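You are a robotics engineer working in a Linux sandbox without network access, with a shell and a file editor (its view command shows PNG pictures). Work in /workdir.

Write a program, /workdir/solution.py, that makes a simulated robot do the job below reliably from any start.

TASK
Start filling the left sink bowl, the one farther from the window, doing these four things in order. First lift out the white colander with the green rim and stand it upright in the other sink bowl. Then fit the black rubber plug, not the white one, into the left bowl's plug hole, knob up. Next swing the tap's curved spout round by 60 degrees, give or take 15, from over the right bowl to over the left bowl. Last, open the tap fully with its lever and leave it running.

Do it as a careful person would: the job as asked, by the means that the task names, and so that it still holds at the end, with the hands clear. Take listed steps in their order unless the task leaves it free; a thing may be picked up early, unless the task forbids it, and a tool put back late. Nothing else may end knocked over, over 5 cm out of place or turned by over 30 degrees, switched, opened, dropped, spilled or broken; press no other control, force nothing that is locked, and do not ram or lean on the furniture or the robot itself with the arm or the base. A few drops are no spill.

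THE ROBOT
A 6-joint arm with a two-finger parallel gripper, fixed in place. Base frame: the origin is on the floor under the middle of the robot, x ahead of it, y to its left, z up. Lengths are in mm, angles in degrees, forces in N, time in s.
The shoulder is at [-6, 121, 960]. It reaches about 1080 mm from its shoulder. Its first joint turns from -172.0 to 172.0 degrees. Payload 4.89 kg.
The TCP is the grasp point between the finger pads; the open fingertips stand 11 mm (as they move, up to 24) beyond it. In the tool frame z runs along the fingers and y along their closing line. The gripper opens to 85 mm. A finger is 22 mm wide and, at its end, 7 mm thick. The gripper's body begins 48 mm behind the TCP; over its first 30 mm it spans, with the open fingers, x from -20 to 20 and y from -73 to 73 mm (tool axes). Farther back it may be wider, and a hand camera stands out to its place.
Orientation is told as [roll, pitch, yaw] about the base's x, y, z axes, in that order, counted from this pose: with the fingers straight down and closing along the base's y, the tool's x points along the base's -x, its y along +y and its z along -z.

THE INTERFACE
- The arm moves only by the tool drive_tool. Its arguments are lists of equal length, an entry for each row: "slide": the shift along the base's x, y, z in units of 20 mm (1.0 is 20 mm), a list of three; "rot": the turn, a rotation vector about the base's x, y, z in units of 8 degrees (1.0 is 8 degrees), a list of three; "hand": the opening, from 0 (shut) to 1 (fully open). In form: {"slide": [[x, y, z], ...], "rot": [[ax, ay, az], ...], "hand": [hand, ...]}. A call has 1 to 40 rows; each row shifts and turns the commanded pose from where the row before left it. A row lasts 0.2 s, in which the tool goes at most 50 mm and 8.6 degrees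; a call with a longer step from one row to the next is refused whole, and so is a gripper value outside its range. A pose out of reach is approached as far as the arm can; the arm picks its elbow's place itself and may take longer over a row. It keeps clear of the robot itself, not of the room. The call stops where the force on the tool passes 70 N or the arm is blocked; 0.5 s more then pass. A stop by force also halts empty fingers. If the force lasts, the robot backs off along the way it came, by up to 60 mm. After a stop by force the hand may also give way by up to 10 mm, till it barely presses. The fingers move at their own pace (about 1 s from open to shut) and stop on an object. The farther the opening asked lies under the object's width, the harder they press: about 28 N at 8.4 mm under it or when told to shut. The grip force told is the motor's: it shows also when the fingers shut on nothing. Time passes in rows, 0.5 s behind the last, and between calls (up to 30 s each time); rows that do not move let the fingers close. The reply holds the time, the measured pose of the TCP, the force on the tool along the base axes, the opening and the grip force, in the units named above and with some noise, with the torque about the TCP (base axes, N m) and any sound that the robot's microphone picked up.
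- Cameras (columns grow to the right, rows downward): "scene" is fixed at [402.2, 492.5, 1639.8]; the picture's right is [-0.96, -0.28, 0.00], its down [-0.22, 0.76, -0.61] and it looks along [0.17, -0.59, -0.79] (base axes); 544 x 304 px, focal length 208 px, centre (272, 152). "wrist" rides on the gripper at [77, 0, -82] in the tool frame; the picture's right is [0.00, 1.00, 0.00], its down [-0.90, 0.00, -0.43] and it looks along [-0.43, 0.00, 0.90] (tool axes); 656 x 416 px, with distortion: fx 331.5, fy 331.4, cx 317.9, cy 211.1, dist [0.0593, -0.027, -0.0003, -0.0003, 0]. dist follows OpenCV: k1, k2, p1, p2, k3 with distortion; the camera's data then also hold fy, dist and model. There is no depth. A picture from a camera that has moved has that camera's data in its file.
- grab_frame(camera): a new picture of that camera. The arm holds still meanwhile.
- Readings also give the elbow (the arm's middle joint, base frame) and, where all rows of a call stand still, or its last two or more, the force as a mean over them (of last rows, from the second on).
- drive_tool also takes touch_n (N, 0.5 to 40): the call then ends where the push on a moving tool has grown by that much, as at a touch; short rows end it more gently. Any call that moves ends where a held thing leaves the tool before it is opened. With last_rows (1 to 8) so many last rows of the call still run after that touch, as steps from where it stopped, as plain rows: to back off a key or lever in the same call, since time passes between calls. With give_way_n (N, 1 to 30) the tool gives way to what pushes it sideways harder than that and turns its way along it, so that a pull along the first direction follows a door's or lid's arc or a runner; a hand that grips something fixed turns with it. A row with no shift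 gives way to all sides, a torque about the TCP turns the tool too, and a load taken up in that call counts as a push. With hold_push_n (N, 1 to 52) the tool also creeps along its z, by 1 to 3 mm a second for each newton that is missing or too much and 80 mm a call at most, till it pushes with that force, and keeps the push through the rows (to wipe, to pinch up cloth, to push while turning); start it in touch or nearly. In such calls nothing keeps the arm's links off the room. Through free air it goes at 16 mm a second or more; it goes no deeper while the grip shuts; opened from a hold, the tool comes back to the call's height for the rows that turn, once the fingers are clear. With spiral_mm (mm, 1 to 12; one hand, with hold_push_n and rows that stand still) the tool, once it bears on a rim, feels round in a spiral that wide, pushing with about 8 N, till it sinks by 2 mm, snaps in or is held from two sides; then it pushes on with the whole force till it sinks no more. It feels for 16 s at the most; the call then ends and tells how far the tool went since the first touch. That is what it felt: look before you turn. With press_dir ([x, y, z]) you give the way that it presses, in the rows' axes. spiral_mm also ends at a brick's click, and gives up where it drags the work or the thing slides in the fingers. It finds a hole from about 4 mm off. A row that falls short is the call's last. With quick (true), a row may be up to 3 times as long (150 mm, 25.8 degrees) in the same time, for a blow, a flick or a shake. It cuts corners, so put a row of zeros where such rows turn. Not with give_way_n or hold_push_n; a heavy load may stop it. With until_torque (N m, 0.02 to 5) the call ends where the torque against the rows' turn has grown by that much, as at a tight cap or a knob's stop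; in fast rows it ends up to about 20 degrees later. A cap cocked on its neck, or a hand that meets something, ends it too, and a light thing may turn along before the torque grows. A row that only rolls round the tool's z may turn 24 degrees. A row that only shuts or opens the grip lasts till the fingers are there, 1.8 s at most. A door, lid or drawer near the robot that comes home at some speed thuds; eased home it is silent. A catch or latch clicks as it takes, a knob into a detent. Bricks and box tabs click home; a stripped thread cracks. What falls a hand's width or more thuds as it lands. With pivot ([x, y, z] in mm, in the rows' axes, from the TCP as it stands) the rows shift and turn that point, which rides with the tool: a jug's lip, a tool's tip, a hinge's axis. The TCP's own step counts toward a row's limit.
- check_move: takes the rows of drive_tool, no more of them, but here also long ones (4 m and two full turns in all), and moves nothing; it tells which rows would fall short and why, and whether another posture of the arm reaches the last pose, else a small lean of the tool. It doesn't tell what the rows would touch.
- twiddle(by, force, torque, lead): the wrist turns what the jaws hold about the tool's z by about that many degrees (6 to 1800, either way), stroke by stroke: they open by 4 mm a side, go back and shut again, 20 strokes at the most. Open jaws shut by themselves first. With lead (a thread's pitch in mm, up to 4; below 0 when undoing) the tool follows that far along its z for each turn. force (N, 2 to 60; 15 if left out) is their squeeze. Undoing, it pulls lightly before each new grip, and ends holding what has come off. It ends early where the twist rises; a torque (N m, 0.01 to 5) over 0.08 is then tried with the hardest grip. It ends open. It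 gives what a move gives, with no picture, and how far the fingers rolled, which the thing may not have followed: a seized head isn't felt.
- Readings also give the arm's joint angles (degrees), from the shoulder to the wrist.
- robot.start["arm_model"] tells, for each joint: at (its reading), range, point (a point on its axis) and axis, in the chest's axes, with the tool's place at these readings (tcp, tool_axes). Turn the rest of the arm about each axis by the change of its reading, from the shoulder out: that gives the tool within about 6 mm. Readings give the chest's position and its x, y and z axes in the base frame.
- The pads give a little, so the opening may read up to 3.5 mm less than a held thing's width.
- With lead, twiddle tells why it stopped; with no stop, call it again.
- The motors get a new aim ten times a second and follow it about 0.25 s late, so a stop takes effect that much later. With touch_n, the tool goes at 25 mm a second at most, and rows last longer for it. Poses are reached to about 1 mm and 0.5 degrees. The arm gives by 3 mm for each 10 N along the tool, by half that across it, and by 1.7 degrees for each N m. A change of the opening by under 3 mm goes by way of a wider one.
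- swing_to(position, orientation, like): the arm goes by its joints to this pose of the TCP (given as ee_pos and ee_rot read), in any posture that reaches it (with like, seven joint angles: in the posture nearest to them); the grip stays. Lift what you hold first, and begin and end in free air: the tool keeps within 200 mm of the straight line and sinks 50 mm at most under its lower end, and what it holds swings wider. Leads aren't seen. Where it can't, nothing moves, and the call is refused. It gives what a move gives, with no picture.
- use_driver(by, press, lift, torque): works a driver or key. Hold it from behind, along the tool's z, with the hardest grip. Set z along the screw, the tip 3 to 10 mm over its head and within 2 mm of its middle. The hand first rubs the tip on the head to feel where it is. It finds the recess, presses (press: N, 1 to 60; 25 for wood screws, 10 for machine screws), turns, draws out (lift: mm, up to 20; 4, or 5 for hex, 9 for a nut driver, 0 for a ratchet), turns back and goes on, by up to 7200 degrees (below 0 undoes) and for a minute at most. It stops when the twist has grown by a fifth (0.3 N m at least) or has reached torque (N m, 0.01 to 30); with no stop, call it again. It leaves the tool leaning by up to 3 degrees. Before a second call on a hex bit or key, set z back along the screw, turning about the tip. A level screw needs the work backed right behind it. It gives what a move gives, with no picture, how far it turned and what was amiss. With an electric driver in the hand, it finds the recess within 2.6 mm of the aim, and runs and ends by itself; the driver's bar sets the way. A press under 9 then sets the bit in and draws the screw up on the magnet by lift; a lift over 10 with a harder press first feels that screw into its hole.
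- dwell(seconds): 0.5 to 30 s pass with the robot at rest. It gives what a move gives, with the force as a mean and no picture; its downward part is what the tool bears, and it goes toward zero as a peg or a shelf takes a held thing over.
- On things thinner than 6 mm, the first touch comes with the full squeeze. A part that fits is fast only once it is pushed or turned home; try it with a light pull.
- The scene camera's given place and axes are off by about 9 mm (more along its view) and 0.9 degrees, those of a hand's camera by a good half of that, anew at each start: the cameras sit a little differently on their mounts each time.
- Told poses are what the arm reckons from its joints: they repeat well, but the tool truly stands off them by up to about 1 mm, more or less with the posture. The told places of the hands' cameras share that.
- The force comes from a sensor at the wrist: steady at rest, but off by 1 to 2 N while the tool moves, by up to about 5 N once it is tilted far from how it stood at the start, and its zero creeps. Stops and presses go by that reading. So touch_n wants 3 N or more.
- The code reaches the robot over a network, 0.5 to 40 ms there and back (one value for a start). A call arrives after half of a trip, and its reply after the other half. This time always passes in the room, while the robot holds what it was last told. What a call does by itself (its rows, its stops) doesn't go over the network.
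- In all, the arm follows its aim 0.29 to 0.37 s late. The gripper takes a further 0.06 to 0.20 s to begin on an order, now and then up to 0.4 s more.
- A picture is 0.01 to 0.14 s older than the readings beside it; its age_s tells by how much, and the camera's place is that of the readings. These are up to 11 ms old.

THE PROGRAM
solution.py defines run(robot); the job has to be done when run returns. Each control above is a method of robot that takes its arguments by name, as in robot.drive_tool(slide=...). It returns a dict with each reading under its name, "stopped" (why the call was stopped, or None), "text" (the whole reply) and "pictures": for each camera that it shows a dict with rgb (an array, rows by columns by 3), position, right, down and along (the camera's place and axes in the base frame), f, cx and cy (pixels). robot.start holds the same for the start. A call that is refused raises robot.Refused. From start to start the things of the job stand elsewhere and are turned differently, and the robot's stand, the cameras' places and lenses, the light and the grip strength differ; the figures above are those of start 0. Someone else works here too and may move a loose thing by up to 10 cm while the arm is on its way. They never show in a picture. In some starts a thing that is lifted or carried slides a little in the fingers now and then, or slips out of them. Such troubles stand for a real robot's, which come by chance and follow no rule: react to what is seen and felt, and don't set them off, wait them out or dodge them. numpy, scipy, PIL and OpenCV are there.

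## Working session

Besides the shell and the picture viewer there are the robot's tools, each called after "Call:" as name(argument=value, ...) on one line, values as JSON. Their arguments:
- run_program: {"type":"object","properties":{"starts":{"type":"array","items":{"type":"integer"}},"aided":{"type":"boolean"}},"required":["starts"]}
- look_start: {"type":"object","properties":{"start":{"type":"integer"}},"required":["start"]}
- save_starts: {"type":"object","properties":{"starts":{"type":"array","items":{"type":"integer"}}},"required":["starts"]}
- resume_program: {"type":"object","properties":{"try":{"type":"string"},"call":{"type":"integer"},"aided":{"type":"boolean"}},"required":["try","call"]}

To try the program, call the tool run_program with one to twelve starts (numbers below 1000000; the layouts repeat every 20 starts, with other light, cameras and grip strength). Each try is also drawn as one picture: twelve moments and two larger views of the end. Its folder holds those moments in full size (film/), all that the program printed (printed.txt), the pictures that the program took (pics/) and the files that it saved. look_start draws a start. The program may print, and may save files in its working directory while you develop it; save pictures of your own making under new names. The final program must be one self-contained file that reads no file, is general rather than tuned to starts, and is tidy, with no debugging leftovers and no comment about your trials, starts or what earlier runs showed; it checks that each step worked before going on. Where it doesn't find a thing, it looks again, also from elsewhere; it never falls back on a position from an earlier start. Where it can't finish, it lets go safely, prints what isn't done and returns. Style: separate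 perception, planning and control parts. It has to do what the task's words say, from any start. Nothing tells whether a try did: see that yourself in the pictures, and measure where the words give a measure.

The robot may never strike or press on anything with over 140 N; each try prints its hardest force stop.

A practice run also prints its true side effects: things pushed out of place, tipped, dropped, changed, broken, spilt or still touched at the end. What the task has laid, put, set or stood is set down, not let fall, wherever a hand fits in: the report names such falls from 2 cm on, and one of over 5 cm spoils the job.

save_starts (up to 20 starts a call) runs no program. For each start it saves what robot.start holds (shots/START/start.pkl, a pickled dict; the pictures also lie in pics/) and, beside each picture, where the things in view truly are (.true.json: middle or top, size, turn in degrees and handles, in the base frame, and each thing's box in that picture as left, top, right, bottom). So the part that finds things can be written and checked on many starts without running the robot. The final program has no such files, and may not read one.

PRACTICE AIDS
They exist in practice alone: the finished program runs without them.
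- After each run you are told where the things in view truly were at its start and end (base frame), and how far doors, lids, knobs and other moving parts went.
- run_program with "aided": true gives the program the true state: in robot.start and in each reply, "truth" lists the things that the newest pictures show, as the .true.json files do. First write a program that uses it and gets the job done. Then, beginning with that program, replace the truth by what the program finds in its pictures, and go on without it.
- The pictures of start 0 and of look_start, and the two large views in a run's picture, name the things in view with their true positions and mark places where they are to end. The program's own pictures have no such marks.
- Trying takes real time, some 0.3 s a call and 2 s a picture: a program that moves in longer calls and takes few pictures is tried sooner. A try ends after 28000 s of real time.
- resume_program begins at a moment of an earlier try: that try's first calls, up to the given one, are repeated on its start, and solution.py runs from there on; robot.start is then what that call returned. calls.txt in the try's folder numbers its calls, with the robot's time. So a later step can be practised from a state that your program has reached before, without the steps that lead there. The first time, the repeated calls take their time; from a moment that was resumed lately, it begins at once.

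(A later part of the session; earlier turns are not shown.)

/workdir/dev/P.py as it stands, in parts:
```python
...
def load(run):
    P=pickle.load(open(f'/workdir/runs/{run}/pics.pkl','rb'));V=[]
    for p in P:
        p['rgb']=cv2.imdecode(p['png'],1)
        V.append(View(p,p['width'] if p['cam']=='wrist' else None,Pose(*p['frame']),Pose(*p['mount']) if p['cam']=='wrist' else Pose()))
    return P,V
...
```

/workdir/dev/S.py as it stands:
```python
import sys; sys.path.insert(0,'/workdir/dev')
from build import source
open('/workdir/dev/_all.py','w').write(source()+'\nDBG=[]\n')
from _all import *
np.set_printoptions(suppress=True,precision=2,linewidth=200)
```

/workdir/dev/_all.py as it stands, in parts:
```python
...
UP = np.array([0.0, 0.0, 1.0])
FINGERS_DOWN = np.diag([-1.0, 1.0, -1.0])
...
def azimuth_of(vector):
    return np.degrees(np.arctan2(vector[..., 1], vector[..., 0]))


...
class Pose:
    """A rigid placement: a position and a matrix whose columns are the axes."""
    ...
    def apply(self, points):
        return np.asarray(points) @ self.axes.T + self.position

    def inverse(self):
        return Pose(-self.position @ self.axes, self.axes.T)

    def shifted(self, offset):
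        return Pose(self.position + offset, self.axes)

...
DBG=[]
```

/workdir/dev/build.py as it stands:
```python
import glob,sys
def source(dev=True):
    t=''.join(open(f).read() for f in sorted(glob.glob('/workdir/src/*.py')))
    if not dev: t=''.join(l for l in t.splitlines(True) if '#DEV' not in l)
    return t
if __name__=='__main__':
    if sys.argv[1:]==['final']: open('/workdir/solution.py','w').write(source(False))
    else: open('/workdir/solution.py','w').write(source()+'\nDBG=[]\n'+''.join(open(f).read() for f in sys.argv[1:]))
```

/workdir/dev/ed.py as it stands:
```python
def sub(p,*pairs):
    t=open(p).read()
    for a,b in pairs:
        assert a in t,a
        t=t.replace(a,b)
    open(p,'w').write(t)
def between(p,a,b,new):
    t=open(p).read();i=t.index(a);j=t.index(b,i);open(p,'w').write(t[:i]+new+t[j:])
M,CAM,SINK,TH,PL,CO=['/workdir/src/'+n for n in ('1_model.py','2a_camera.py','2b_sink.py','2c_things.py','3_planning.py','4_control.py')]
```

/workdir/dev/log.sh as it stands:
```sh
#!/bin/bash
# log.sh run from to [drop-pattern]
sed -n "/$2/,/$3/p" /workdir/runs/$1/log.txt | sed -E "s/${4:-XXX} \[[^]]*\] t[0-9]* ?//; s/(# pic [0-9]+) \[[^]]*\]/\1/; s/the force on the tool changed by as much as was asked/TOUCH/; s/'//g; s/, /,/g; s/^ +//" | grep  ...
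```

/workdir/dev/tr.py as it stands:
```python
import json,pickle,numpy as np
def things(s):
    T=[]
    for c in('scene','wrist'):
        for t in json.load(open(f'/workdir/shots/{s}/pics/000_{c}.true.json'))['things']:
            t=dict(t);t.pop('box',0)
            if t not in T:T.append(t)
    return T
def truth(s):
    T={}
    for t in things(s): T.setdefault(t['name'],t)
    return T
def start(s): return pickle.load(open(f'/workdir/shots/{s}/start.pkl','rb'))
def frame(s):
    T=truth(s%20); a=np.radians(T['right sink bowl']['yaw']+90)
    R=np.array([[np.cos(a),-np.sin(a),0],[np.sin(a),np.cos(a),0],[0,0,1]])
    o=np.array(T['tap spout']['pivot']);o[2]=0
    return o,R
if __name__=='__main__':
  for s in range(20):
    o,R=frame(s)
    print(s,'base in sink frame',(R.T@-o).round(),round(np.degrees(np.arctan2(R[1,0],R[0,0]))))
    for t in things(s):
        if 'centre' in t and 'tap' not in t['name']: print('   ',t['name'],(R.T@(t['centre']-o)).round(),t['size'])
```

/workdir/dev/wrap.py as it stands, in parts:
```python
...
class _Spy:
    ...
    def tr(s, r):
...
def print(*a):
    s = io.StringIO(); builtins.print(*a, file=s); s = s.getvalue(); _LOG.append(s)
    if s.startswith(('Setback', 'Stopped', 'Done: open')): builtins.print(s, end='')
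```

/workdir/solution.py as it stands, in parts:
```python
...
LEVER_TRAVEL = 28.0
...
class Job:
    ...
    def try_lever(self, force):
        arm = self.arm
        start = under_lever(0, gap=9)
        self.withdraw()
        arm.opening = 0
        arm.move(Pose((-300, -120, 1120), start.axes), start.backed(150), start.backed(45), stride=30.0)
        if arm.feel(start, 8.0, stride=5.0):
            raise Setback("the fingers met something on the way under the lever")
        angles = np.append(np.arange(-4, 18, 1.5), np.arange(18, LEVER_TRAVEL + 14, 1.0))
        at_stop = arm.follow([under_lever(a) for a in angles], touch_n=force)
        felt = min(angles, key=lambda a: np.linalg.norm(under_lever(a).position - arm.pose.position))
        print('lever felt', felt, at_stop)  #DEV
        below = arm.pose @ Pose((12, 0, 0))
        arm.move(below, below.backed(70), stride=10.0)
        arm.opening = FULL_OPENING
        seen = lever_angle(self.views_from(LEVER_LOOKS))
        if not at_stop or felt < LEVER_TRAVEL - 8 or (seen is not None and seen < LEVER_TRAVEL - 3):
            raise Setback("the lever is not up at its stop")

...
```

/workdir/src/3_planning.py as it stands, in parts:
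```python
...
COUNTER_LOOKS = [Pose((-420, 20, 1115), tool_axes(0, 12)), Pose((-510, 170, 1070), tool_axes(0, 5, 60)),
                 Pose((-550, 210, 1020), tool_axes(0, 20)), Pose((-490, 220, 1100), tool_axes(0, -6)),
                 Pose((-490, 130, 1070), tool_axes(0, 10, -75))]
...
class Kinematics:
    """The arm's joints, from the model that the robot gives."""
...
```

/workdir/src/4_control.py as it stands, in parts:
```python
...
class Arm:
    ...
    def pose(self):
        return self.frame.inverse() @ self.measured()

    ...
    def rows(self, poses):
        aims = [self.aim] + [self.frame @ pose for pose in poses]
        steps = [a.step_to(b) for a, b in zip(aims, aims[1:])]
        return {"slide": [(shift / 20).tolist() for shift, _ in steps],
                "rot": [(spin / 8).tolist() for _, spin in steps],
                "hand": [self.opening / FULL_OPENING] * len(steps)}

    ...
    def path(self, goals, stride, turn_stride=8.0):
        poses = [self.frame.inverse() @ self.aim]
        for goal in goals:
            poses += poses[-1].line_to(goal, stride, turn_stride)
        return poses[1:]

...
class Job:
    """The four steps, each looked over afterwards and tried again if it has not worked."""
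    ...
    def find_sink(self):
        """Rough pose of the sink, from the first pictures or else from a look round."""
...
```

```bash
cd /workdir; dev/log.sh 017_start0 "TEST DROP" "did not close" nder | head -40 | cut -c1-150; python3 dev/P.py 017_start0 3 0.65 25 26 27 28 29 30
```

```text
Setback: a move ended early: TEST DROP
> t100 n11 {touch_n: 20.0} [-304.4,128.2,1027.7] F [-1.4,-0.6,-0.4] w 0.0 el 91.3 plug [-266,116,772] t139 
> t102 n10  [-547.3,106.1,1074.7] F [0.5,0.4,0.7] w 0.0 el 108.0 plug [-266,116,772] t139 
# pic 25 plug [-266,116,772] t139
spot plug [-653. -600.  903.] 0.0
spot plug [-212.3 -112.6  758. ] 0.34
> t105 n9  [-500.4,200.0,1110.0] F [-1.0,0.1,0.8] w 0.0 el 87.8 plug [-266,116,772] t139 
# pic 26 plug [-266,116,772] t139
spot plug [-653. -600.  903.] 0.0
spot plug [-360.  179.  758.] 0.19
> t108 n10  [-250.2,150.0,1029.8] F [-1.2,-0.6,-0.8] w 0.0 el 88.7 plug [-266,116,772] t139 
# pic 27 plug [-266,116,772] t139
spot plug [-403.  118.  903.] 0.0
spot plug [-254.5  119.   758. ] 0.56
> t111 n10  [-242.3,125.5,927.7] F [-0.4,0.1,1.4] w 0.0 el 80.0 plug [-266,116,772] t139 
# pic 28 plug [-266,116,772] t139
spot plug [-653. -600.  903.] 0.0
spot plug [-263.3  123.8  758. ] 0.89
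> t115 n14  [-236.1,115.4,867.5] F [-0.4,-0.7,0.7] w 0.0 el 83.7 plug [-266,116,772] t139 HELD[29,-8,95] 
# pic 29 plug [-266,116,772] t139
> t119 n18  [-246.0,146.8,867.4] F [-1.0,-0.1,0.2] w 0.0 el 82.1 plug [-266,116,772] t139 HELD[37,-2,95] 
# pic 30 plug [-266,116,772] t139
spot plug [-653. -600.  903.] 0.0
spot plug [-261.4  117.   758. ] 0.84
plug [-264.8  116.   769.2] 16.1 0.45 [120,92]
knob [-256.4  113.4  779. ] 0.06
knob [-246.9  102.3  779. ] 0.05
> t123 n13  [-330.1,149.6,1030.3] F [-0.6,0.8,0.7] w 0.0 el 91.2 plug [-266,116,772] t139 
# pic 31 plug [-266,116,772] t139
spot plug [-653. -600.  903.] 0.0
spot plug [-257.7  119.7  758. ] 0.88
> t126 n9  [-245.9,125.8,928.1] F [-0.3,0.0,0.0] w 0.0 el 80.7 plug [-266,116,772] t139 
# pic 32 plug [-266,116,772] t139
spot plug [ 55. 170. 903.] 0.0
spot plug [-262.8  123.9  758. ] 0.89
> t129 n14  [-235.5,114.6,868.2] F [-0.9,0.5,0.8] w 0.0 el 83.4 plug [-266,116,772] t139 HELD[30,-7,96] 
# pic 33 plug [-266,116,772] t139
> t134 n18  [-246.6,146.0,868.3] F [-0.4,0.2,0.2] w 0.0 el 82.3 plug [-266,116,772] t139 HELD[36,-2,96] 
# pic 34 plug [-266,116,772] t139
spot plug [-653. -600.  903.] 0.0
```

View /workdir/dev/a.png

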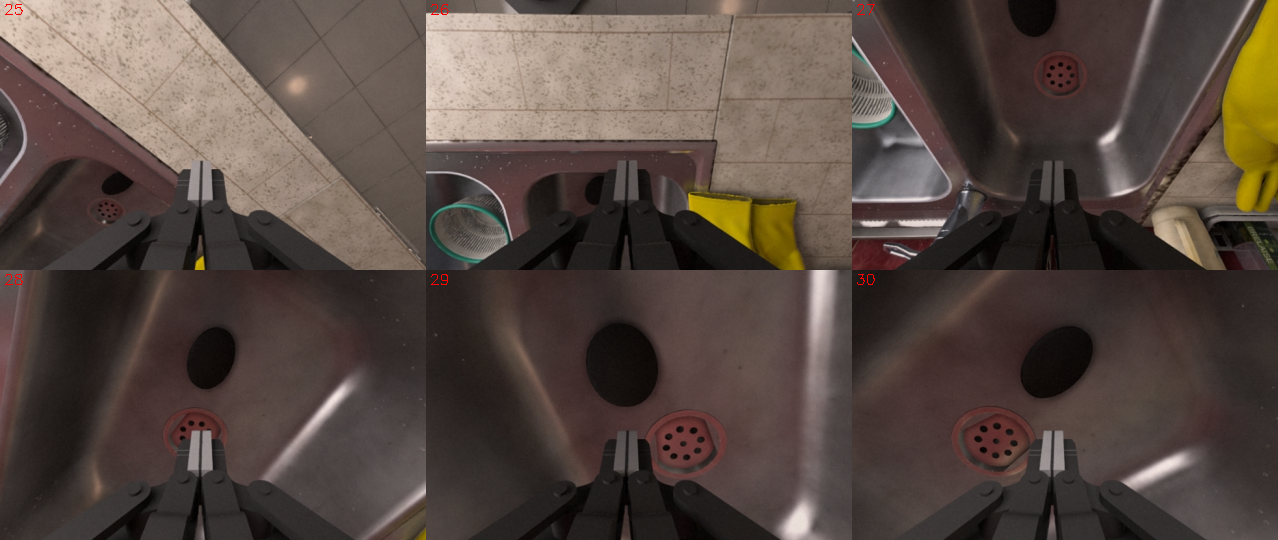

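```bash
cd /workdir/dev; python3 - <<'EOF'
from ed import *
sub(CO,("seen < LEVER_TRAVEL - 3","seen < LEVER_TRAVEL - 4"))
EOF
cd ..; python3 dev/build.py final; python3 -c "import solution"; grep -c DBG solution.py; cp solution.py dev/final_v1.py
```

```text
0
```

Call:
run_program(starts=[210,211,212,213,214,215,216,217,218,219])

```text
start 210: the program ran to its end; ended at 168 s after 126 calls; force stops 0; side effects: none; picture: runs/018_start210/film.png
truly, at the start (base frame, mm): colander middle [833.0, 391.0, 797.0], turned -17.0 degrees; right sink bowl top [837.0, 54.0, 755.0], turned -90.0 degrees; sink plug middle [438.0, 317.0, 913.0], turned -179.0 degrees; left plug hole top [867.0, 363.0, 749.0], turned -90.0 degrees; tap spout middle [959.0, 159.0, 1091.0], turned to 62.0 degrees (shut 0.0, open 62.0); tap lever middle [998.0, 185.0, 994.0], turned to -0.0 degrees (shut 0.0, open 28.0); sink plug middle [510.0, 2.0, 913.0], turned -90.0 degrees
truly, at the end (base frame, mm): colander middle [823.0, 57.0, 797.0], turned -17.0 degrees; right sink bowl top [837.0, 54.0, 755.0], turned -90.0 degrees; sink plug middle [867.0, 364.0, 762.0], turned 165.0 degrees; left plug hole top [867.0, 363.0, 749.0], turned -90.0 degrees; tap spout middle [948.0, 235.0, 1091.0], turned to 3.4 degrees (shut 0.0, open 62.0); tap lever middle [995.0, 189.0, 1000.0], turned to 28.0 degrees (shut 0.0, open 28.0); sink plug middle [510.0, 2.0, 913.0], turned -90.0 degrees; white plate middle [938.0, -137.0, 999.0], turned -83.0 degrees
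truly, parts that move: tap spout turns from 0 (shut) to 62 (open) degrees: 62 at the start, 3.4 to 62 on the way, 3.4 at the end; tap lever turns from 0 (shut) to 28 (open) degrees: -0 at the start, -0 to 28 on the way, 28 at the end; disinfectant pump slides from 0 (shut) to 9 (open) mm: -0 at the start, -0 to -0 on the way, -0 at the end
Done: find the sink
Done: stand the colander in the right bowl
Done: fit the black plug
Done: swing the spout over the left bowl
Done: open the tap

start 211: the program ran to its end; ended at 68 s after 59 calls; force stops 1, the hardest at 113 N; side effects: none; picture: runs/018_start211/film.png
truly, at the start (base frame, mm): colander middle [724.0, -300.0, 797.0], turned -135.0 degrees; right sink bowl top [524.0, -518.0, 755.0], turned -135.0 degrees; sink plug middle [426.0, -75.0, 913.0], turned -133.0 degrees; left plug hole top [763.0, -321.0, 749.0], turned -135.0 degrees; tap spout middle [684.0, -530.0, 1091.0], turned to 62.0 degrees (shut 0.0, open 62.0); tap lever middle [730.0, -539.0, 994.0], turned to -0.0 degrees (shut 0.0, open 28.0)
truly, at the end (base frame, mm): colander middle [521.0, -514.0, 797.0], turned -139.0 degrees; right sink bowl top [524.0, -518.0, 755.0], turned -135.0 degrees; sink plug middle [426.0, -75.0, 913.0], turned -133.0 degrees; tap spout middle [692.0, -504.0, 1091.0], turned to 41.8 degrees (shut 0.0, open 62.0); tap lever middle [730.0, -539.0, 994.0], turned to -0.0 degrees (shut 0.0, open 28.0); knitted scrubber middle [821.0, -619.0, 1006.0]; scouring pad middle [853.0, -585.0, 995.0]; knitted scrubber middle [841.0, -609.0, 964.0]; dish rack middle [343.0, -756.0, 936.0], turned -135.0 degrees; rack tray middle [344.0, -756.0, 903.0], turned -135.0 degrees; mesh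 scourer middle [889.0, -563.0, 964.0]; knitted scrubber middle [906.0, -547.0, 995.0]; small sponge middle [923.0, -527.0, 964.0]
truly, parts that move: tap spout turns from 0 (shut) to 62 (open) degrees: 62 at the start, 41.8 to 62 on the way, 41.8 at the end; tap lever turns from 0 (shut) to 28 (open) degrees: -0 at the start, -0 to -0 on the way, -0 at the end; disinfectant pump slides from 0 (shut) to 9 (open) mm: -0 at the start, -0 to -0 on the way, -0 at the end
Done: find the sink
Done: stand the colander in the right bowl
Stopped: a move ended early: stopped in row 6: the force on the tool passed its limit at 113 N (the readings are from after the stop); the commanded pose is now the measured one. Not done: fit the black plug; swing the spout over the left bowl; open the tap.

start 212: the program ran to its end; ended at 170 s after 128 calls; force stops 0; side effects: none; picture: runs/018_start212/film.png
truly, at the start (base frame, mm): colander middle [761.0, 522.0, 797.0], turned -108.0 degrees; right sink bowl top [737.0, 254.0, 755.0], turned -90.0 degrees; sink plug middle [353.0, 687.0, 913.0], turned -29.0 degrees; left plug hole top [767.0, 563.0, 749.0], turned -90.0 degrees; tap spout middle [859.0, 358.0, 1091.0], turned to 62.0 degrees (shut 0.0, open 62.0); tap lever middle [898.0, 385.0, 994.0], turned to -0.0 degrees (shut 0.0, open 28.0); white plate middle [838.0, 62.0, 999.0], turned -83.0 degrees; white plate middle [838.0, -50.0, 999.0], turned -85.0 degrees; dish rack middle [777.0, -42.0, 936.0], turned -90.0 degrees; white plate middle [837.0, -106.0, 999.0], turned -86.0 degrees; rack tray middle [778.0, -42.0, 903.0], turned -90.0 degrees
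truly, at the end (base frame, mm): colander middle [721.0, 257.0, 797.0], turned -101.0 degrees; right sink bowl top [737.0, 254.0, 755.0], turned -90.0 degrees; sink plug middle [768.0, 563.0, 762.0], turned -59.0 degrees; left plug hole top [767.0, 563.0, 749.0], turned -90.0 degrees; tap spout middle [848.0, 434.0, 1091.0], turned to 4.0 degrees (shut 0.0, open 62.0); tap lever middle [895.0, 389.0, 1000.0], turned to 28.0 degrees (shut 0.0, open 28.0); sink plug middle [410.0, 350.0, 913.0], turned -90.0 degrees; white plate middle [838.0, 62.0, 999.0], turned -83.0 degrees
truly, parts that move: tap spout turns from 0 (shut) to 62 (open) degrees: 62 at the start, 4 to 62 on the way, 4 at the end; tap lever turns from 0 (shut) to 28 (open) degrees: -0 at the start, -0 to 28 on the way, 28 at the end
Done: find the sink
Done: stand the colander in the right bowl
Done: fit the black plug
Done: swing the spout over the left bowl
Done: open the tap

start 213: the program ran to its end; ended at 165 s after 126 calls; force stops 0; side effects: none; picture: runs/018_start213/film.png
truly, at the start (base frame, mm): colander middle [827.0, -203.0, 797.0], turned -85.0 degrees; right sink bowl top [630.0, -412.0, 755.0], turned -135.0 degrees; sink plug middle [606.0, 12.0, 913.0], turned 97.0 degrees; left plug hole top [869.0, -214.0, 749.0], turned -135.0 degrees; tap spout middle [790.0, -424.0, 1091.0], turned to 62.0 degrees (shut 0.0, open 62.0); tap lever middle [836.0, -433.0, 994.0], turned to -0.0 degrees (shut 0.0, open 28.0)
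truly, at the end (base frame, mm): colander middle [622.0, -401.0, 797.0], turned -81.0 degrees; right sink bowl top [630.0, -412.0, 755.0], turned -135.0 degrees; sink plug middle [871.0, -215.0, 762.0], turned 82.0 degrees; left plug hole top [869.0, -214.0, 749.0], turned -135.0 degrees; tap spout middle [836.0, -363.0, 1091.0], turned to 4.0 degrees (shut 0.0, open 62.0); tap lever middle [837.0, -429.0, 1000.0], turned to 28.0 degrees (shut 0.0, open 28.0); white plate middle [566.0, -619.0, 999.0], turned -128.0 degrees
truly, parts that move: tap spout turns from 0 (shut) to 62 (open) degrees: 62 at the start, 4 to 62 on the way, 4 at the end; tap lever turns from 0 (shut) to 28 (open) degrees: -0 at the start, -0 to 28 on the way, 28 at the end
Done: find the sink
Done: stand the colander in the right bowl
Done: fit the black plug
Done: swing the spout over the left bowl
Done: open the tap

start 214: the program ran to its end; ended at 170 s after 125 calls; force stops 0; side effects: none; picture: runs/018_start214/film.png
truly, at the start (base frame, mm): colander middle [795.0, -239.0, 797.0], turned -123.0 degrees; right sink bowl top [559.0, -482.0, 755.0], turned -135.0 degrees; sink plug middle [566.0, 54.0, 913.0], turned -39.0 degrees; tap spout middle [719.0, -495.0, 1091.0], turned to 62.0 degrees (shut 0.0, open 62.0); tap lever middle [765.0, -504.0, 994.0], turned to -0.0 degrees (shut 0.0, open 28.0); sink plug middle [378.0, -202.0, 913.0], turned -135.0 degrees
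truly, at the end (base frame, mm): colander middle [550.0, -469.0, 797.0], turned -125.0 degrees; right sink bowl top [559.0, -482.0, 755.0], turned -135.0 degrees; sink plug middle [800.0, -285.0, 763.0], turned -64.0 degrees; left plug hole top [799.0, -285.0, 749.0], turned -135.0 degrees; tap spout middle [766.0, -433.0, 1091.0], turned to 3.1 degrees (shut 0.0, open 62.0); tap lever middle [767.0, -499.0, 1000.0], turned to 28.0 degrees (shut 0.0, open 28.0); sink plug middle [378.0, -202.0, 913.0], turned -135.0 degrees; white plate middle [495.0, -689.0, 999.0], turned -128.0 degrees
truly, parts that move: tap spout turns from 0 (shut) to 62 (open) degrees: 62 at the start, 3.1 to 62 on the way, 3.1 at the end; tap lever turns from 0 (shut) to 28 (open) degrees: -0 at the start, -0 to 28 on the way, 28 at the end; disinfectant pump slides from 0 (shut) to 9 (open) mm: -0 at the start, -0 to -0 on the way, -0 at the end
Done: find the sink
Done: stand the colander in the right bowl
Done: fit the black plug
Done: swing the spout over the left bowl
Done: open the tap

start 215: the program ran to its end; ended at 191 s after 144 calls; force stops 0; side effects: none; picture: runs/018_start215/film.png
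truly, at the start (base frame, mm): colander middle [385.0, -731.0, 797.0], turned 39.0 degrees; right sink bowl top [54.0, -737.0, 755.0], turned 180.0 degrees; sink plug middle [344.0, -383.0, 913.0], turned -116.0 degrees; left plug hole top [363.0, -767.0, 749.0], turned 180.0 degrees; tap spout middle [159.0, -859.0, 1091.0], turned to 62.0 degrees (shut 0.0, open 62.0); tap lever middle [185.0, -898.0, 994.0], turned to -0.0 degrees (shut 0.0, open 28.0)
truly, at the end (base frame, mm): colander middle [57.0, -721.0, 797.0], turned 35.0 degrees; right sink bowl top [54.0, -737.0, 755.0], turned 180.0 degrees; sink plug middle [363.0, -768.0, 762.0], turned -116.0 degrees; left plug hole top [363.0, -767.0, 749.0], turned 180.0 degrees; tap spout middle [235.0, -848.0, 1091.0], turned to 2.7 degrees (shut 0.0, open 62.0); tap lever middle [189.0, -895.0, 1000.0], turned to 28.0 degrees (shut 0.0, open 28.0); sink plug middle [-70.0, -410.0, 913.0], turned 180.0 degrees; white plate middle [-137.0, -838.0, 999.0], turned -173.0 degrees
truly, parts that move: tap spout turns from 0 (shut) to 62 (open) degrees: 62 at the start, 2.7 to 62 on the way, 2.7 at the end; tap lever turns from 0 (shut) to 28 (open) degrees: -0 at the start, -0 to 28 on the way, 28 at the end
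Done: find the sink
Done: stand the colander in the right bowl
Setback: the plug is no longer where it was
Done: fit the black plug
Done: swing the spout over the left bowl
Done: open the tap

start 216: the program ran to its end; ended at 168 s after 125 calls; force stops 0; side effects: none; picture: runs/018_start216/film.png
truly, at the start (base frame, mm): colander middle [844.0, -281.0, 797.0], turned 35.0 degrees; right sink bowl top [559.0, -482.0, 755.0], turned -135.0 degrees; sink plug middle [556.0, -25.0, 913.0], turned -86.0 degrees; left plug hole top [799.0, -285.0, 749.0], turned -135.0 degrees; tap spout middle [719.0, -495.0, 1091.0], turned to 62.0 degrees (shut 0.0, open 62.0); tap lever middle [765.0, -504.0, 994.0], turned to -0.0 degrees (shut 0.0, open 28.0); sink plug middle [262.0, -318.0, 913.0], turned -135.0 degrees
truly, at the end (base frame, mm): colander middle [550.0, -471.0, 797.0], turned 39.0 degrees; right sink bowl top [559.0, -482.0, 755.0], turned -135.0 degrees; sink plug middle [799.0, -286.0, 762.0], turned -101.0 degrees; left plug hole top [799.0, -285.0, 749.0], turned -135.0 degrees; tap spout middle [765.0, -434.0, 1091.0], turned to 3.8 degrees (shut 0.0, open 62.0); tap lever middle [767.0, -499.0, 1000.0], turned to 28.0 degrees (shut 0.0, open 28.0); sink plug middle [262.0, -318.0, 913.0], turned -135.0 degrees; white plate middle [495.0, -689.0, 999.0], turned -128.0 degrees
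truly, parts that move: tap spout turns from 0 (shut) to 62 (open) degrees: 62 at the start, 3.8 to 62.1 on the way, 3.8 at the end; tap lever turns from 0 (shut) to 28 (open) degrees: -0 at the start, -0 to 28 on the way, 28 at the end
Done: find the sink
Done: stand the colander in the right bowl
Done: fit the black plug
Done: swing the spout over the left bowl
Done: open the tap

start 217: the program ran to its end; ended at 169 s after 126 calls; force stops 0; side effects: none; picture: runs/018_start217/film.png
truly, at the start (base frame, mm): colander middle [800.0, 494.0, 797.0], turned -178.0 degrees; right sink bowl top [737.0, 154.0, 755.0], turned -90.0 degrees; sink plug middle [383.0, 565.0, 913.0], turned 74.0 degrees; tap spout middle [859.0, 258.0, 1091.0], turned to 62.0 degrees (shut 0.0, open 62.0); tap lever middle [898.0, 285.0, 994.0], turned to -0.0 degrees (shut 0.0, open 28.0); sink plug middle [410.0, 267.0, 913.0], turned -90.0 degrees
truly, at the end (base frame, mm): colander middle [724.0, 159.0, 797.0], turned 178.0 degrees; right sink bowl top [737.0, 154.0, 755.0], turned -90.0 degrees; sink plug middle [769.0, 464.0, 763.0], turned 48.0 degrees; left plug hole top [767.0, 463.0, 749.0], turned -90.0 degrees; tap spout middle [847.0, 333.0, 1091.0], turned to 4.6 degrees (shut 0.0, open 62.0); tap lever middle [895.0, 289.0, 1000.0], turned to 28.0 degrees (shut 0.0, open 28.0); sink plug middle [410.0, 267.0, 913.0], turned -90.0 degrees; white plate middle [838.0, -38.0, 999.0], turned -83.0 degrees
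truly, parts that move: tap spout turns from 0 (shut) to 62 (open) degrees: 62 at the start, 4.6 to 62.6 on the way, 4.6 at the end; tap lever turns from 0 (shut) to 28 (open) degrees: -0 at the start, -0 to 28 on the way, 28 at the end; disinfectant pump slides from 0 (shut) to 9 (open) mm: -0 at the start, -0 to -0 on the way, -0 at the end
Done: find the sink
Done: stand the colander in the right bowl
Done: fit the black plug
Done: swing the spout over the left bowl
Done: open the tap

start 218: the program ran to its end; ended at 3 s after 2 calls; force stops 0; side effects: none; picture: runs/018_start218/film.png
truly, at the start (base frame, mm): colander middle [350.0, -724.0, 797.0], turned 180.0 degrees; right sink bowl top [54.0, -737.0, 755.0], turned 180.0 degrees; sink plug middle [331.0, -382.0, 913.0], turned -121.0 degrees; left plug hole top [363.0, -767.0, 749.0], turned 180.0 degrees; tap spout middle [158.0, -859.0, 1091.0], turned to 62.0 degrees (shut 0.0, open 62.0); tap lever middle [184.0, -898.0, 994.0], turned to -0.0 degrees (shut 0.0, open 28.0); sink plug middle [-36.0, -410.0, 913.0], turned 180.0 degrees; white plate middle [-138.0, -838.0, 999.0], turned -173.0 degrees
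truly, at the end (base frame, mm): colander middle [350.0, -724.0, 797.0], turned 180.0 degrees; right sink bowl top [54.0, -737.0, 755.0], turned 180.0 degrees; sink plug middle [331.0, -382.0, 913.0], turned -121.0 degrees; left plug hole top [363.0, -767.0, 749.0], turned 180.0 degrees; tap spout middle [158.0, -859.0, 1091.0], turned to 62.0 degrees (shut 0.0, open 62.0); tap lever middle [184.0, -898.0, 994.0], turned to -0.0 degrees (shut 0.0, open 28.0); sink plug middle [-36.0, -410.0, 913.0], turned 180.0 degrees; white plate middle [-138.0, -838.0, 999.0], turned -173.0 degrees
truly, parts that move: tap spout turns from 0 (shut) to 62 (open) degrees: 62 at the start, 62 to 62 on the way, 62 at the end; tap lever turns from 0 (shut) to 28 (open) degrees: -0 at the start, -0 to -0 on the way, -0 at the end
Stopped: a move ended early: out of reach. Not done: find the sink; stand the colander in the right bowl; fit the black plug; swing the spout over the left bowl; open the tap.

start 219: the program ran to its end; ended at 165 s after 131 calls; force stops 0; side effects: none; picture: runs/018_start219/film.png
truly, at the start (base frame, mm): colander middle [675.0, 323.0, 797.0], turned -17.0 degrees; right sink bowl top [687.0, 54.0, 755.0], turned -90.0 degrees; sink plug middle [313.0, 602.0, 913.0], turned -60.0 degrees; left plug hole top [717.0, 363.0, 749.0], turned -90.0 degrees; tap spout middle [809.0, 158.0, 1091.0], turned to 62.0 degrees (shut 0.0, open 62.0); tap lever middle [848.0, 185.0, 994.0], turned to -0.0 degrees (shut 0.0, open 28.0); sink plug middle [360.0, 238.0, 913.0], turned -90.0 degrees
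truly, at the end (base frame, mm): colander middle [675.0, 57.0, 797.0], turned -2.0 degrees; right sink bowl top [687.0, 54.0, 755.0], turned -90.0 degrees; sink plug middle [718.0, 364.0, 763.0], turned -94.0 degrees; left plug hole top [717.0, 363.0, 749.0], turned -90.0 degrees; tap spout middle [798.0, 235.0, 1091.0], turned to 3.0 degrees (shut 0.0, open 62.0); tap lever middle [845.0, 189.0, 1000.0], turned to 28.0 degrees (shut 0.0, open 28.0); sink plug middle [360.0, 238.0, 913.0], turned -90.0 degrees; white plate middle [788.0, -138.0, 999.0], turned -83.0 degrees
truly, parts that move: tap spout turns from 0 (shut) to 62 (open) degrees: 62 at the start, 3 to 62 on the way, 3 at the end; tap lever turns from 0 (shut) to 28 (open) degrees: -0 at the start, -0 to 28 on the way, 28 at the end; store cupboard drawer slides from 0 (shut) to 595 (open) mm: 0 at the start, 0 to 0 on the way, 0 at the end
Done: find the sink
Done: stand the colander in the right bowl
Done: fit the black plug
Done: swing the spout over the left bowl
Done: open the tap
```

```bash
cd /workdir; tail -8 runs/018_start211/calls.txt | cut -c1-400; cat runs/018_start218/calls.txt | cut -c1-600; python3 dev/build.py dev/wrap.py
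```

```text
52 60.6 s check_move
53 60.6 s check_move
54 60.7 s check_move
55 63.6 s drive_tool
56 63.6 s grab_frame
57 63.7 s check_move
58 65.2 s drive_tool
59 68.1 s drive_tool
1 2.3 s drive_tool
2 3.2 s drive_tool
```

Call:
run_program(starts=[211,218], aided=true)

```text
start 211: the program ran to its end; ended at 167 s after 126 calls; force stops 0; side effects: none; picture: runs/019_start211/film.png
truly, at the start (base frame, mm): colander middle [724.0, -300.0, 797.0], turned -135.0 degrees; right sink bowl top [524.0, -518.0, 755.0], turned -135.0 degrees; sink plug middle [426.0, -75.0, 913.0], turned -133.0 degrees; left plug hole top [763.0, -321.0, 749.0], turned -135.0 degrees; tap spout middle [684.0, -530.0, 1091.0], turned to 62.0 degrees (shut 0.0, open 62.0); tap lever middle [730.0, -539.0, 994.0], turned to -0.0 degrees (shut 0.0, open 28.0)
truly, at the end (base frame, mm): colander middle [516.0, -505.0, 797.0], turned -139.0 degrees; right sink bowl top [524.0, -518.0, 755.0], turned -135.0 degrees; sink plug middle [764.0, -321.0, 762.0], turned -143.0 degrees; left plug hole top [763.0, -321.0, 749.0], turned -135.0 degrees; tap spout middle [730.0, -469.0, 1091.0], turned to 3.8 degrees (shut 0.0, open 62.0); tap lever middle [731.0, -535.0, 1000.0], turned to 28.0 degrees (shut 0.0, open 28.0); sink plug middle [316.0, -264.0, 913.0], turned -135.0 degrees; white plate middle [460.0, -725.0, 999.0], turned -128.0 degrees
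truly, parts that move: tap spout turns from 0 (shut) to 62 (open) degrees: 62 at the start, 3.8 to 62 on the way, 3.8 at the end; tap lever turns from 0 (shut) to 28 (open) degrees: -0 at the start, -0 to 28 on the way, 28 at the end; disinfectant pump slides from 0 (shut) to 9 (open) mm: -0 at the start, -0 to -0 on the way, -0 at the end
Done: open the tap

start 218: the program ran to its end; ended at 3 s after 2 calls; force stops 0; side effects: none; picture: runs/019_start218/film.png
truly, at the start (base frame, mm): colander middle [350.0, -724.0, 797.0], turned 180.0 degrees; right sink bowl top [54.0, -737.0, 755.0], turned 180.0 degrees; sink plug middle [331.0, -382.0, 913.0], turned -121.0 degrees; left plug hole top [363.0, -767.0, 749.0], turned 180.0 degrees; tap spout middle [158.0, -859.0, 1091.0], turned to 62.0 degrees (shut 0.0, open 62.0); tap lever middle [184.0, -898.0, 994.0], turned to -0.0 degrees (shut 0.0, open 28.0); sink plug middle [-36.0, -410.0, 913.0], turned 180.0 degrees; white plate middle [-138.0, -838.0, 999.0], turned -173.0 degrees
truly, at the end (base frame, mm): colander middle [350.0, -724.0, 797.0], turned 180.0 degrees; right sink bowl top [54.0, -737.0, 755.0], turned 180.0 degrees; sink plug middle [331.0, -382.0, 913.0], turned -121.0 degrees; left plug hole top [363.0, -767.0, 749.0], turned 180.0 degrees; tap spout middle [158.0, -859.0, 1091.0], turned to 62.0 degrees (shut 0.0, open 62.0); tap lever middle [184.0, -898.0, 994.0], turned to -0.0 degrees (shut 0.0, open 28.0); sink plug middle [-36.0, -410.0, 913.0], turned 180.0 degrees; white plate middle [-138.0, -838.0, 999.0], turned -173.0 degrees
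truly, parts that move: tap spout turns from 0 (shut) to 62 (open) degrees: 62 at the start, 62 to 62 on the way, 62 at the end; tap lever turns from 0 (shut) to 28 (open) degrees: -0 at the start, -0 to -0 on the way, -0 at the end
Stopped: a move ended early: out of reach. Not done: find the sink; stand the colander in the right bowl; fit the black plug; swing the spout over the left bowl; open the tap.
```

```bash
cd /workdir; cat runs/019_start218/log.txt | cut -c1-300; dev/log.sh 019_start211 "stand at" "drain" plug | cut -c1-150; python3 - <<'EOF'
import json,glob,sys
sys.path.insert(0,'dev')
from S import *
import tr
F=Pose(*tr.frame(11))
for f in sorted(glob.glob('runs/018_start211/pics/*.json'))[-4:]:
    d=json.load(open(f))
    if 'position' not in d: print(f,d.keys()); continue
    A=np.column_stack([d['right'],d['down'],d['along']]); C=F.inverse()@Pose(d['position'],A)
    cam=Pose((77,0,-82),np.column_stack([(0,1,0),(-.9,0,-.43),(-.43,0,.9)]))
    T=C@cam.inverse(); print(f,T.position,T.axes[:,2],azimuth_of(-T.axes[:,0]))
EOF
```

```text
    > t2 n5  [-374.0, -218.5, 1301.5] F [-0.1, -0.2, -0.1] w 85.1 el 52.4 nder [-202, 147, 797] t0 plug [-544, 132, 913] t0 out of reach, approached as far as the arm can: row 1 (row 1: the arm would meet the robot's body; short by 22.0 mm and 0.0 degrees)
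Stopped: a move ended early: out of reach. Not done: find the sink; stand the colander in the right bowl; fit the black plug; swing the spout over the left bowl; open the tap.
    > t3 n11 {'touch_n': 20.0} [-373.9, -218.6, 1302.6] F [-0.1, 0.2, -0.1] w 85.1 el 52.1 nder [-202, 147, 797] t0 plug [-544, 132, 913] t0 out of reach, approached as far as the arm can: row 1 (row 1: the arm would meet the robot's body; short by 4.0 mm and 0.0 degrees)
cpu 1
stand at [-1.8  0.1 -1.2]
> t54 n3  [-272.3,-170.6,833.7] F [0.4,-0.9,0.3] w 40.0 el 113.9 nder [-199,-149,797] t0 
> t56 n5  [-286.1,-175.7,887.3] F [-0.6,-0.9,0.2] w 40.0 el 113.7 nder [-199,-149,797] t0 
> t60 n15  [-199.4,-150.6,1060.5] F [0.1,-0.4,-0.5] w 40.0 el 71.9 nder [-199,-149,797] t0 
# pic 15 nder [-199,-149,797] t0 
rim [-200.6 -149.9  838.5] 1.1 1.0
> t63 n11  [-213.5,-183.8,1020.3] F [0.3,0.0,1.0] w 40.0 el 88.5 nder [-199,-149,797] t0 
# pic 16 nder [-199,-149,797] t0 
rim [-200.5 -149.9  838. ] 1.5 1.0
Done: stand the colander in the right bowl
> t67 n16  [-136.3,163.6,900.7] F [-0.2,-0.4,0.4] w 40.0 el 60.6 nder [-199,-149,797] t0 
# pic 17 nder [-199,-149,797] t0 
runs/018_start211/pics/048_wrist.json [-263.14 -175.99  945.9 ] [ 0.23  0.07 -0.97] -68.96896885632061
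runs/018_start211/pics/051_wrist.json [-262.74 -176.29  860.72] [ 0.23  0.07 -0.97] -68.979941706131
runs/018_start211/pics/061_wrist.json [-190.4  -153.89 1059.31] [-0.  0. -1.] -3.7654640571493783
runs/018_start211/pics/066_wrist.json [-205.59 -187.27 1018.75] [ 0.17 -0.01 -0.98] -63.852984468286735
```

View /workdir/runs/018_start211/film.png

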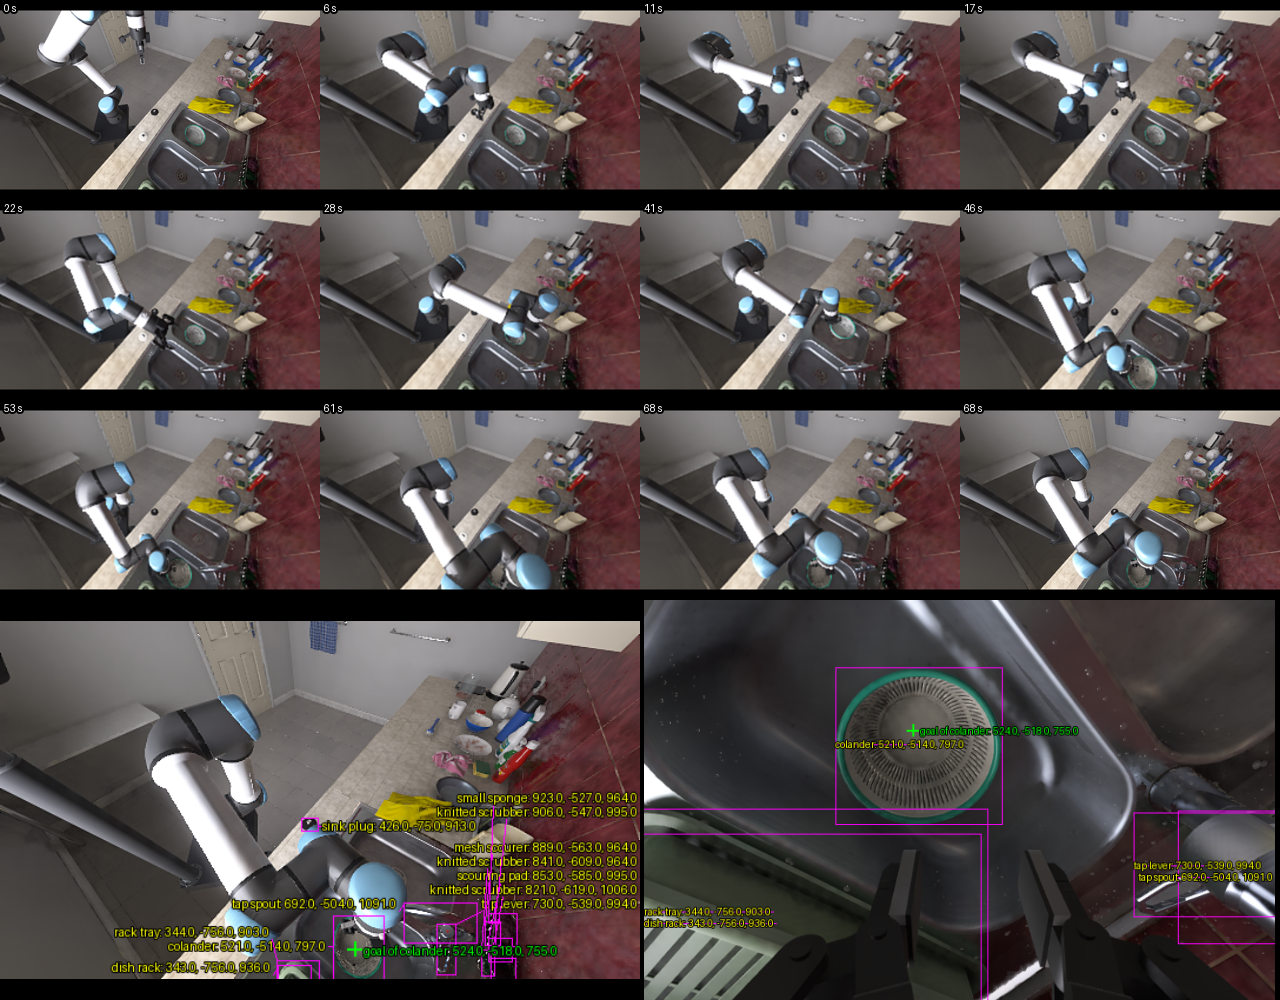

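```bash
cd /workdir; ls shots | tr '\n' ' '; python3 - <<'EOF'
import json,glob,sys,os
sys.path.insert(0,'dev')
from S import *
import tr
print()
L=sorted(map(int,os.listdir('shots')),key=lambda s:(s%20,s))
for s in L:
    if s>=20 and s%20 not in(15,18,8): continue
    F=Pose(*tr.frame(s)).inverse(); st=tr.start(s)
    print(s,'base',F.position[:2].round(),'tcp',F.apply(st['ee_pos']).round(),'hd',round(azimuth_of(F.axes[:,0])+st['ee_rot'][2]),'cam',F.apply(st['pictures']['scene']['position']).round(),'j',np.round(st['joint angles']).astype(int).tolist())
from P import *
P_,V=load('017_start0');seen={}
for p in P_:
    for t in p['truth']:
        if 'centre' in t: seen[(t['name'],tuple(Pose(*p['frame']).inverse().apply(t['centre']).round(-1)))]=(t['size'],t.get('foot_top_z'))
for k,v in seen.items():
    if 'glove' in k[0] or 'rack' in k[0] or 'plate' in k[0]: print(k[0],np.array(k[1]),v)
EOF
```

```text
0 1 10 11 12 13 14 15 16 17 18 19 2 20 21 22 23 24 25 26 27 28 29 3 30 31 32 33 34 35 36 37 38 39 4 40 41 42 43 44 45 46 47 48 49 5 50 51 52 53 54 55 56 57 58 59 6 7 8 9 
0 base [-921. -206.] tcp [-643.   64. 1318.] hd 0 cam [-519.  286. 1640.] j [28, -16, 0, 77, 60, 90, 28]
1 base [-1021.  -307.] tcp [-825.   27. 1329.] hd -45 cam [-390. -231. 1639.] j [93, -8, 0, 69, 61, 90, 94]
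2 base [-921. -306.] tcp [-667.  -14. 1327.] hd 45 cam [-289. -370. 1640.] j [-19, -18, 0, 77, 58, 90, -19]
3 base [-871. -206.] tcp [-446. -396. 1243.] hd 45 cam [-236. -273. 1638.] j [-94, -7, 0, 82, 75, 90, -94]
4 base [-971. -156.] tcp [-569.   94. 1283.] hd 45 cam [-334. -221. 1639.] j [-34, -9, 0, 78, 68, 90, -34]
5 base [-971. -306.] tcp [-674.  -57. 1298.] hd 0 cam [-572.  337. 1639.] j [23, -18, 0, 82, 63, 90, 23]
6 base [-971. -256.] tcp [-607. -392. 1333.] hd 0 cam [-570.  237. 1639.] j [-48, -17, 0, 75, 58, 90, -48]
7 base [-871. -206.] tcp [-622.  209. 1285.] hd 45 cam [-130. -375. 1640.] j [-2, -8, 0, 76, 68, 90, -2]
8 base [-1021.  -306.] tcp [-686.   49. 1311.] hd 90 cam [-370.  -85. 1637.] j [-66, -4, 0, 68, 65, 90, -66]
28 base [-1021.  -306.] tcp [-795.    9. 1343.] hd 90 cam [-375. -251. 1639.] j [-65, -16, 0, 72, 57, 90, -65]
48 base [-1021.  -306.] tcp [-758.   99. 1271.] hd 90 cam [-371.  -82. 1638.] j [-55, -8, 0, 78, 70, 90, -55]
9 base [-871. -306.] tcp [-610.  -19. 1304.] hd 0 cam [-468.  339. 1638.] j [32, -17, 0, 80, 63, 90, 32]
10 base [-1021.  -206.] tcp [-675. -381. 1348.] hd 0 cam [-795.  437. 1642.] j [-55, -16, 0, 71, 56, 90, -55]
11 base [-921. -156.] tcp [-677.  146. 1313.] hd 45 cam [-287. -221. 1639.] j [-17, -19, 0, 80, 60, 90, -17]
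12 base [-921. -406.] tcp [-748.  -59. 1293.] hd 0 cam [-524.  238. 1639.] j [50, -16, 0, 81, 65, 90, 50]
13 base [-921. -306.] tcp [-707.   17. 1340.] hd 45 cam [-286. -369. 1640.] j [-10, -17, 0, 74, 57, 90, -10]
14 base [-921. -206.] tcp [-533. -214. 1364.] hd 45 cam [-285. -277. 1637.] j [-76, -13, 0, 67, 54, 90, -76]
15 base [-921. -206.] tcp [-671.   91. 1315.] hd 90 cam [-421.  187. 1639.] j [-69, -17, 0, 78, 61, 90, -69]
35 base [-921. -206.] tcp [-594.    4. 1307.] hd 90 cam [-421. -152. 1638.] j [-87, -16, 0, 78, 63, 90, -87]
55 base [-921. -206.] tcp [-487.  -16. 1287.] hd 90 cam [-271. -154. 1637.] j [-90, -4, 0, 73, 68, 90, -90]
16 base [-921. -206.] tcp [-462.  -86. 1276.] hd 45 cam [-176. -375. 1640.] j [-53, -9, 0, 78, 70, 90, -53]
17 base [-921. -306.] tcp [-731.   32. 1306.] hd 0 cam [-522.  337. 1639.] j [47, -15, 0, 78, 63, 90, 47]
18 base [-921. -206.] tcp [-477.  -39. 1243.] hd 90 cam [-419.   12. 1478.] j [-94, -6, 0, 81, 75, 90, -94]
38 base [-921. -206.] tcp [-388. -131. 1243.] hd 90 cam [-270.   19. 1638.] j [-103, 5, 0, 70, 75, 90, -103]
58 base [-921. -206.] tcp [-703.  115. 1349.] hd 90 cam [-416.   10. 1479.] j [-63, -15, 0, 71, 56, 90, -63]
19 base [-871. -206.] tcp [-504.   94. 1272.] hd 0 cam [-473.  288. 1639.] j [26, -8, 0, 78, 70, 90, 26]Traceback (most recent call last):
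  File "<stdin>", line 15, in <module>
KeyError: 'size'
```

View /workdir/runs/018_start218/film.png

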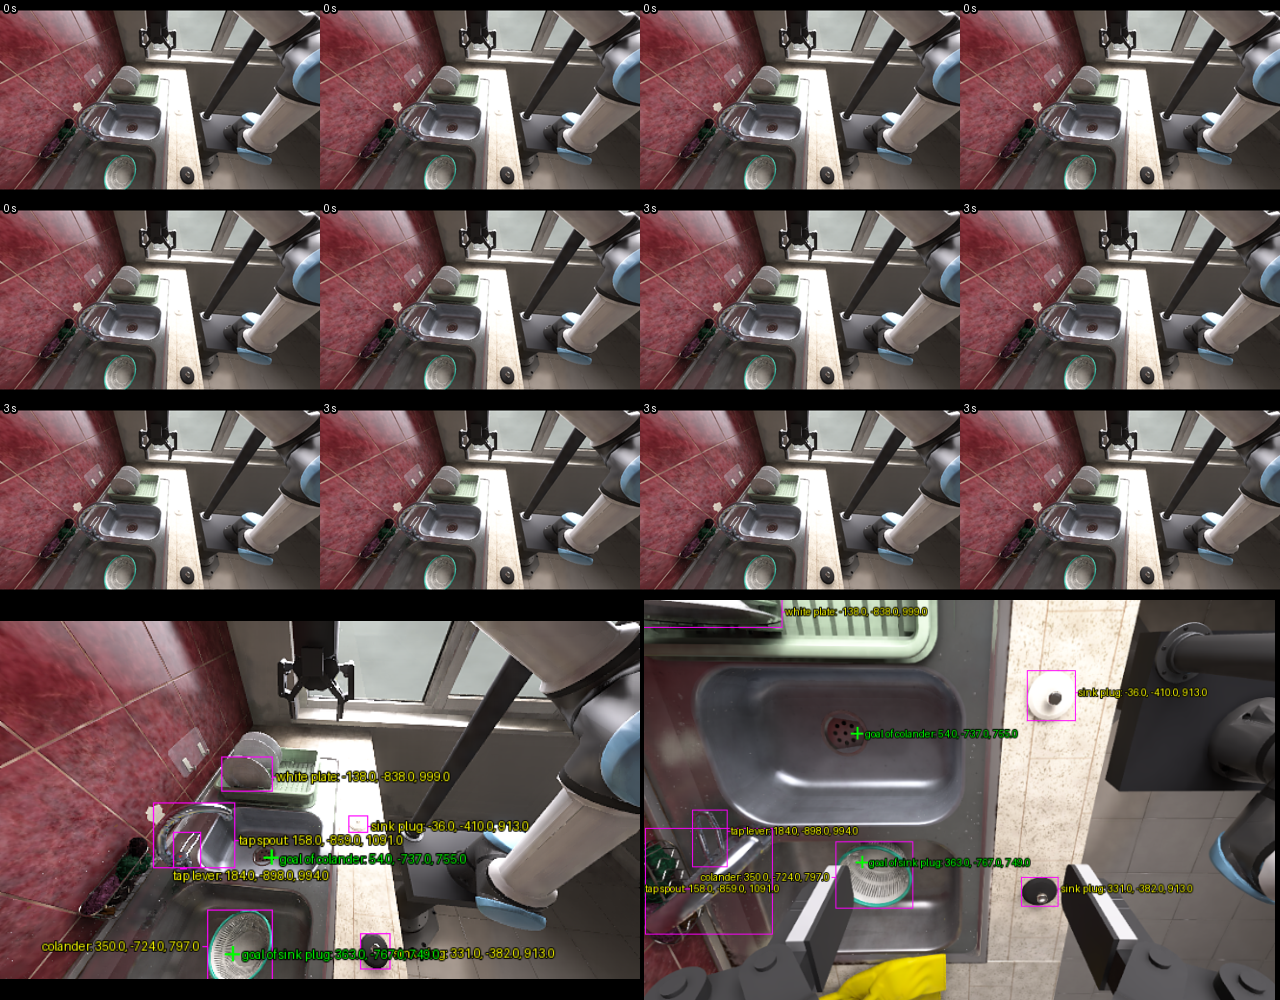

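```bash
cd /workdir; cat > dev/x_check.py <<'EOF'

def run(robot):
    job = Job(robot); DBG.append(job)
    arm = job.arm
    arm.frame = job.find_sink()
    print(robot.start['ee_pos'], robot.start['joint angles'], robot.start['elbow'], robot.start['pictures']['scene']['position'])
    K = Kinematics(robot.start); print(K.points.round().tolist())
    for d in (5, 30, 100):
        out = []
        for v in [(1,0,0),(-1,0,0),(0,1,0),(0,-1,0),(0,0,1),(0,0,-1),(0,1,-1),(-1,1,0),(-1,0,-1)]:
            t = robot.check_move(**arm.rows([arm.pose.shifted(d * np.array(v))]))['text']
            out.append('%s:%s' % (''.join('-0+'[i + 1] for i in v), t.split('short by ')[1].split(' mm')[0] if 'short by' in t else 'OK'))
        print(d, *out)
    print(robot.check_move(**arm.rows([COUNTER_LOOKS[0]]))['text'])
    g = arm.frame @ COUNTER_LOOKS[0].shifted(100 * UP)
    try:
        r = robot.swing_to(position=g.position.tolist(), orientation=Rotation.from_matrix(g.axes @ FINGERS_DOWN).as_euler('xyz', degrees=True).tolist(), like=robot.start['joint angles'])
        print(r['text'])
    except robot.Refused as e: print('refused', e)
EOF
python3 dev/build.py dev/x_check.py
```

```text
(no output)
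```

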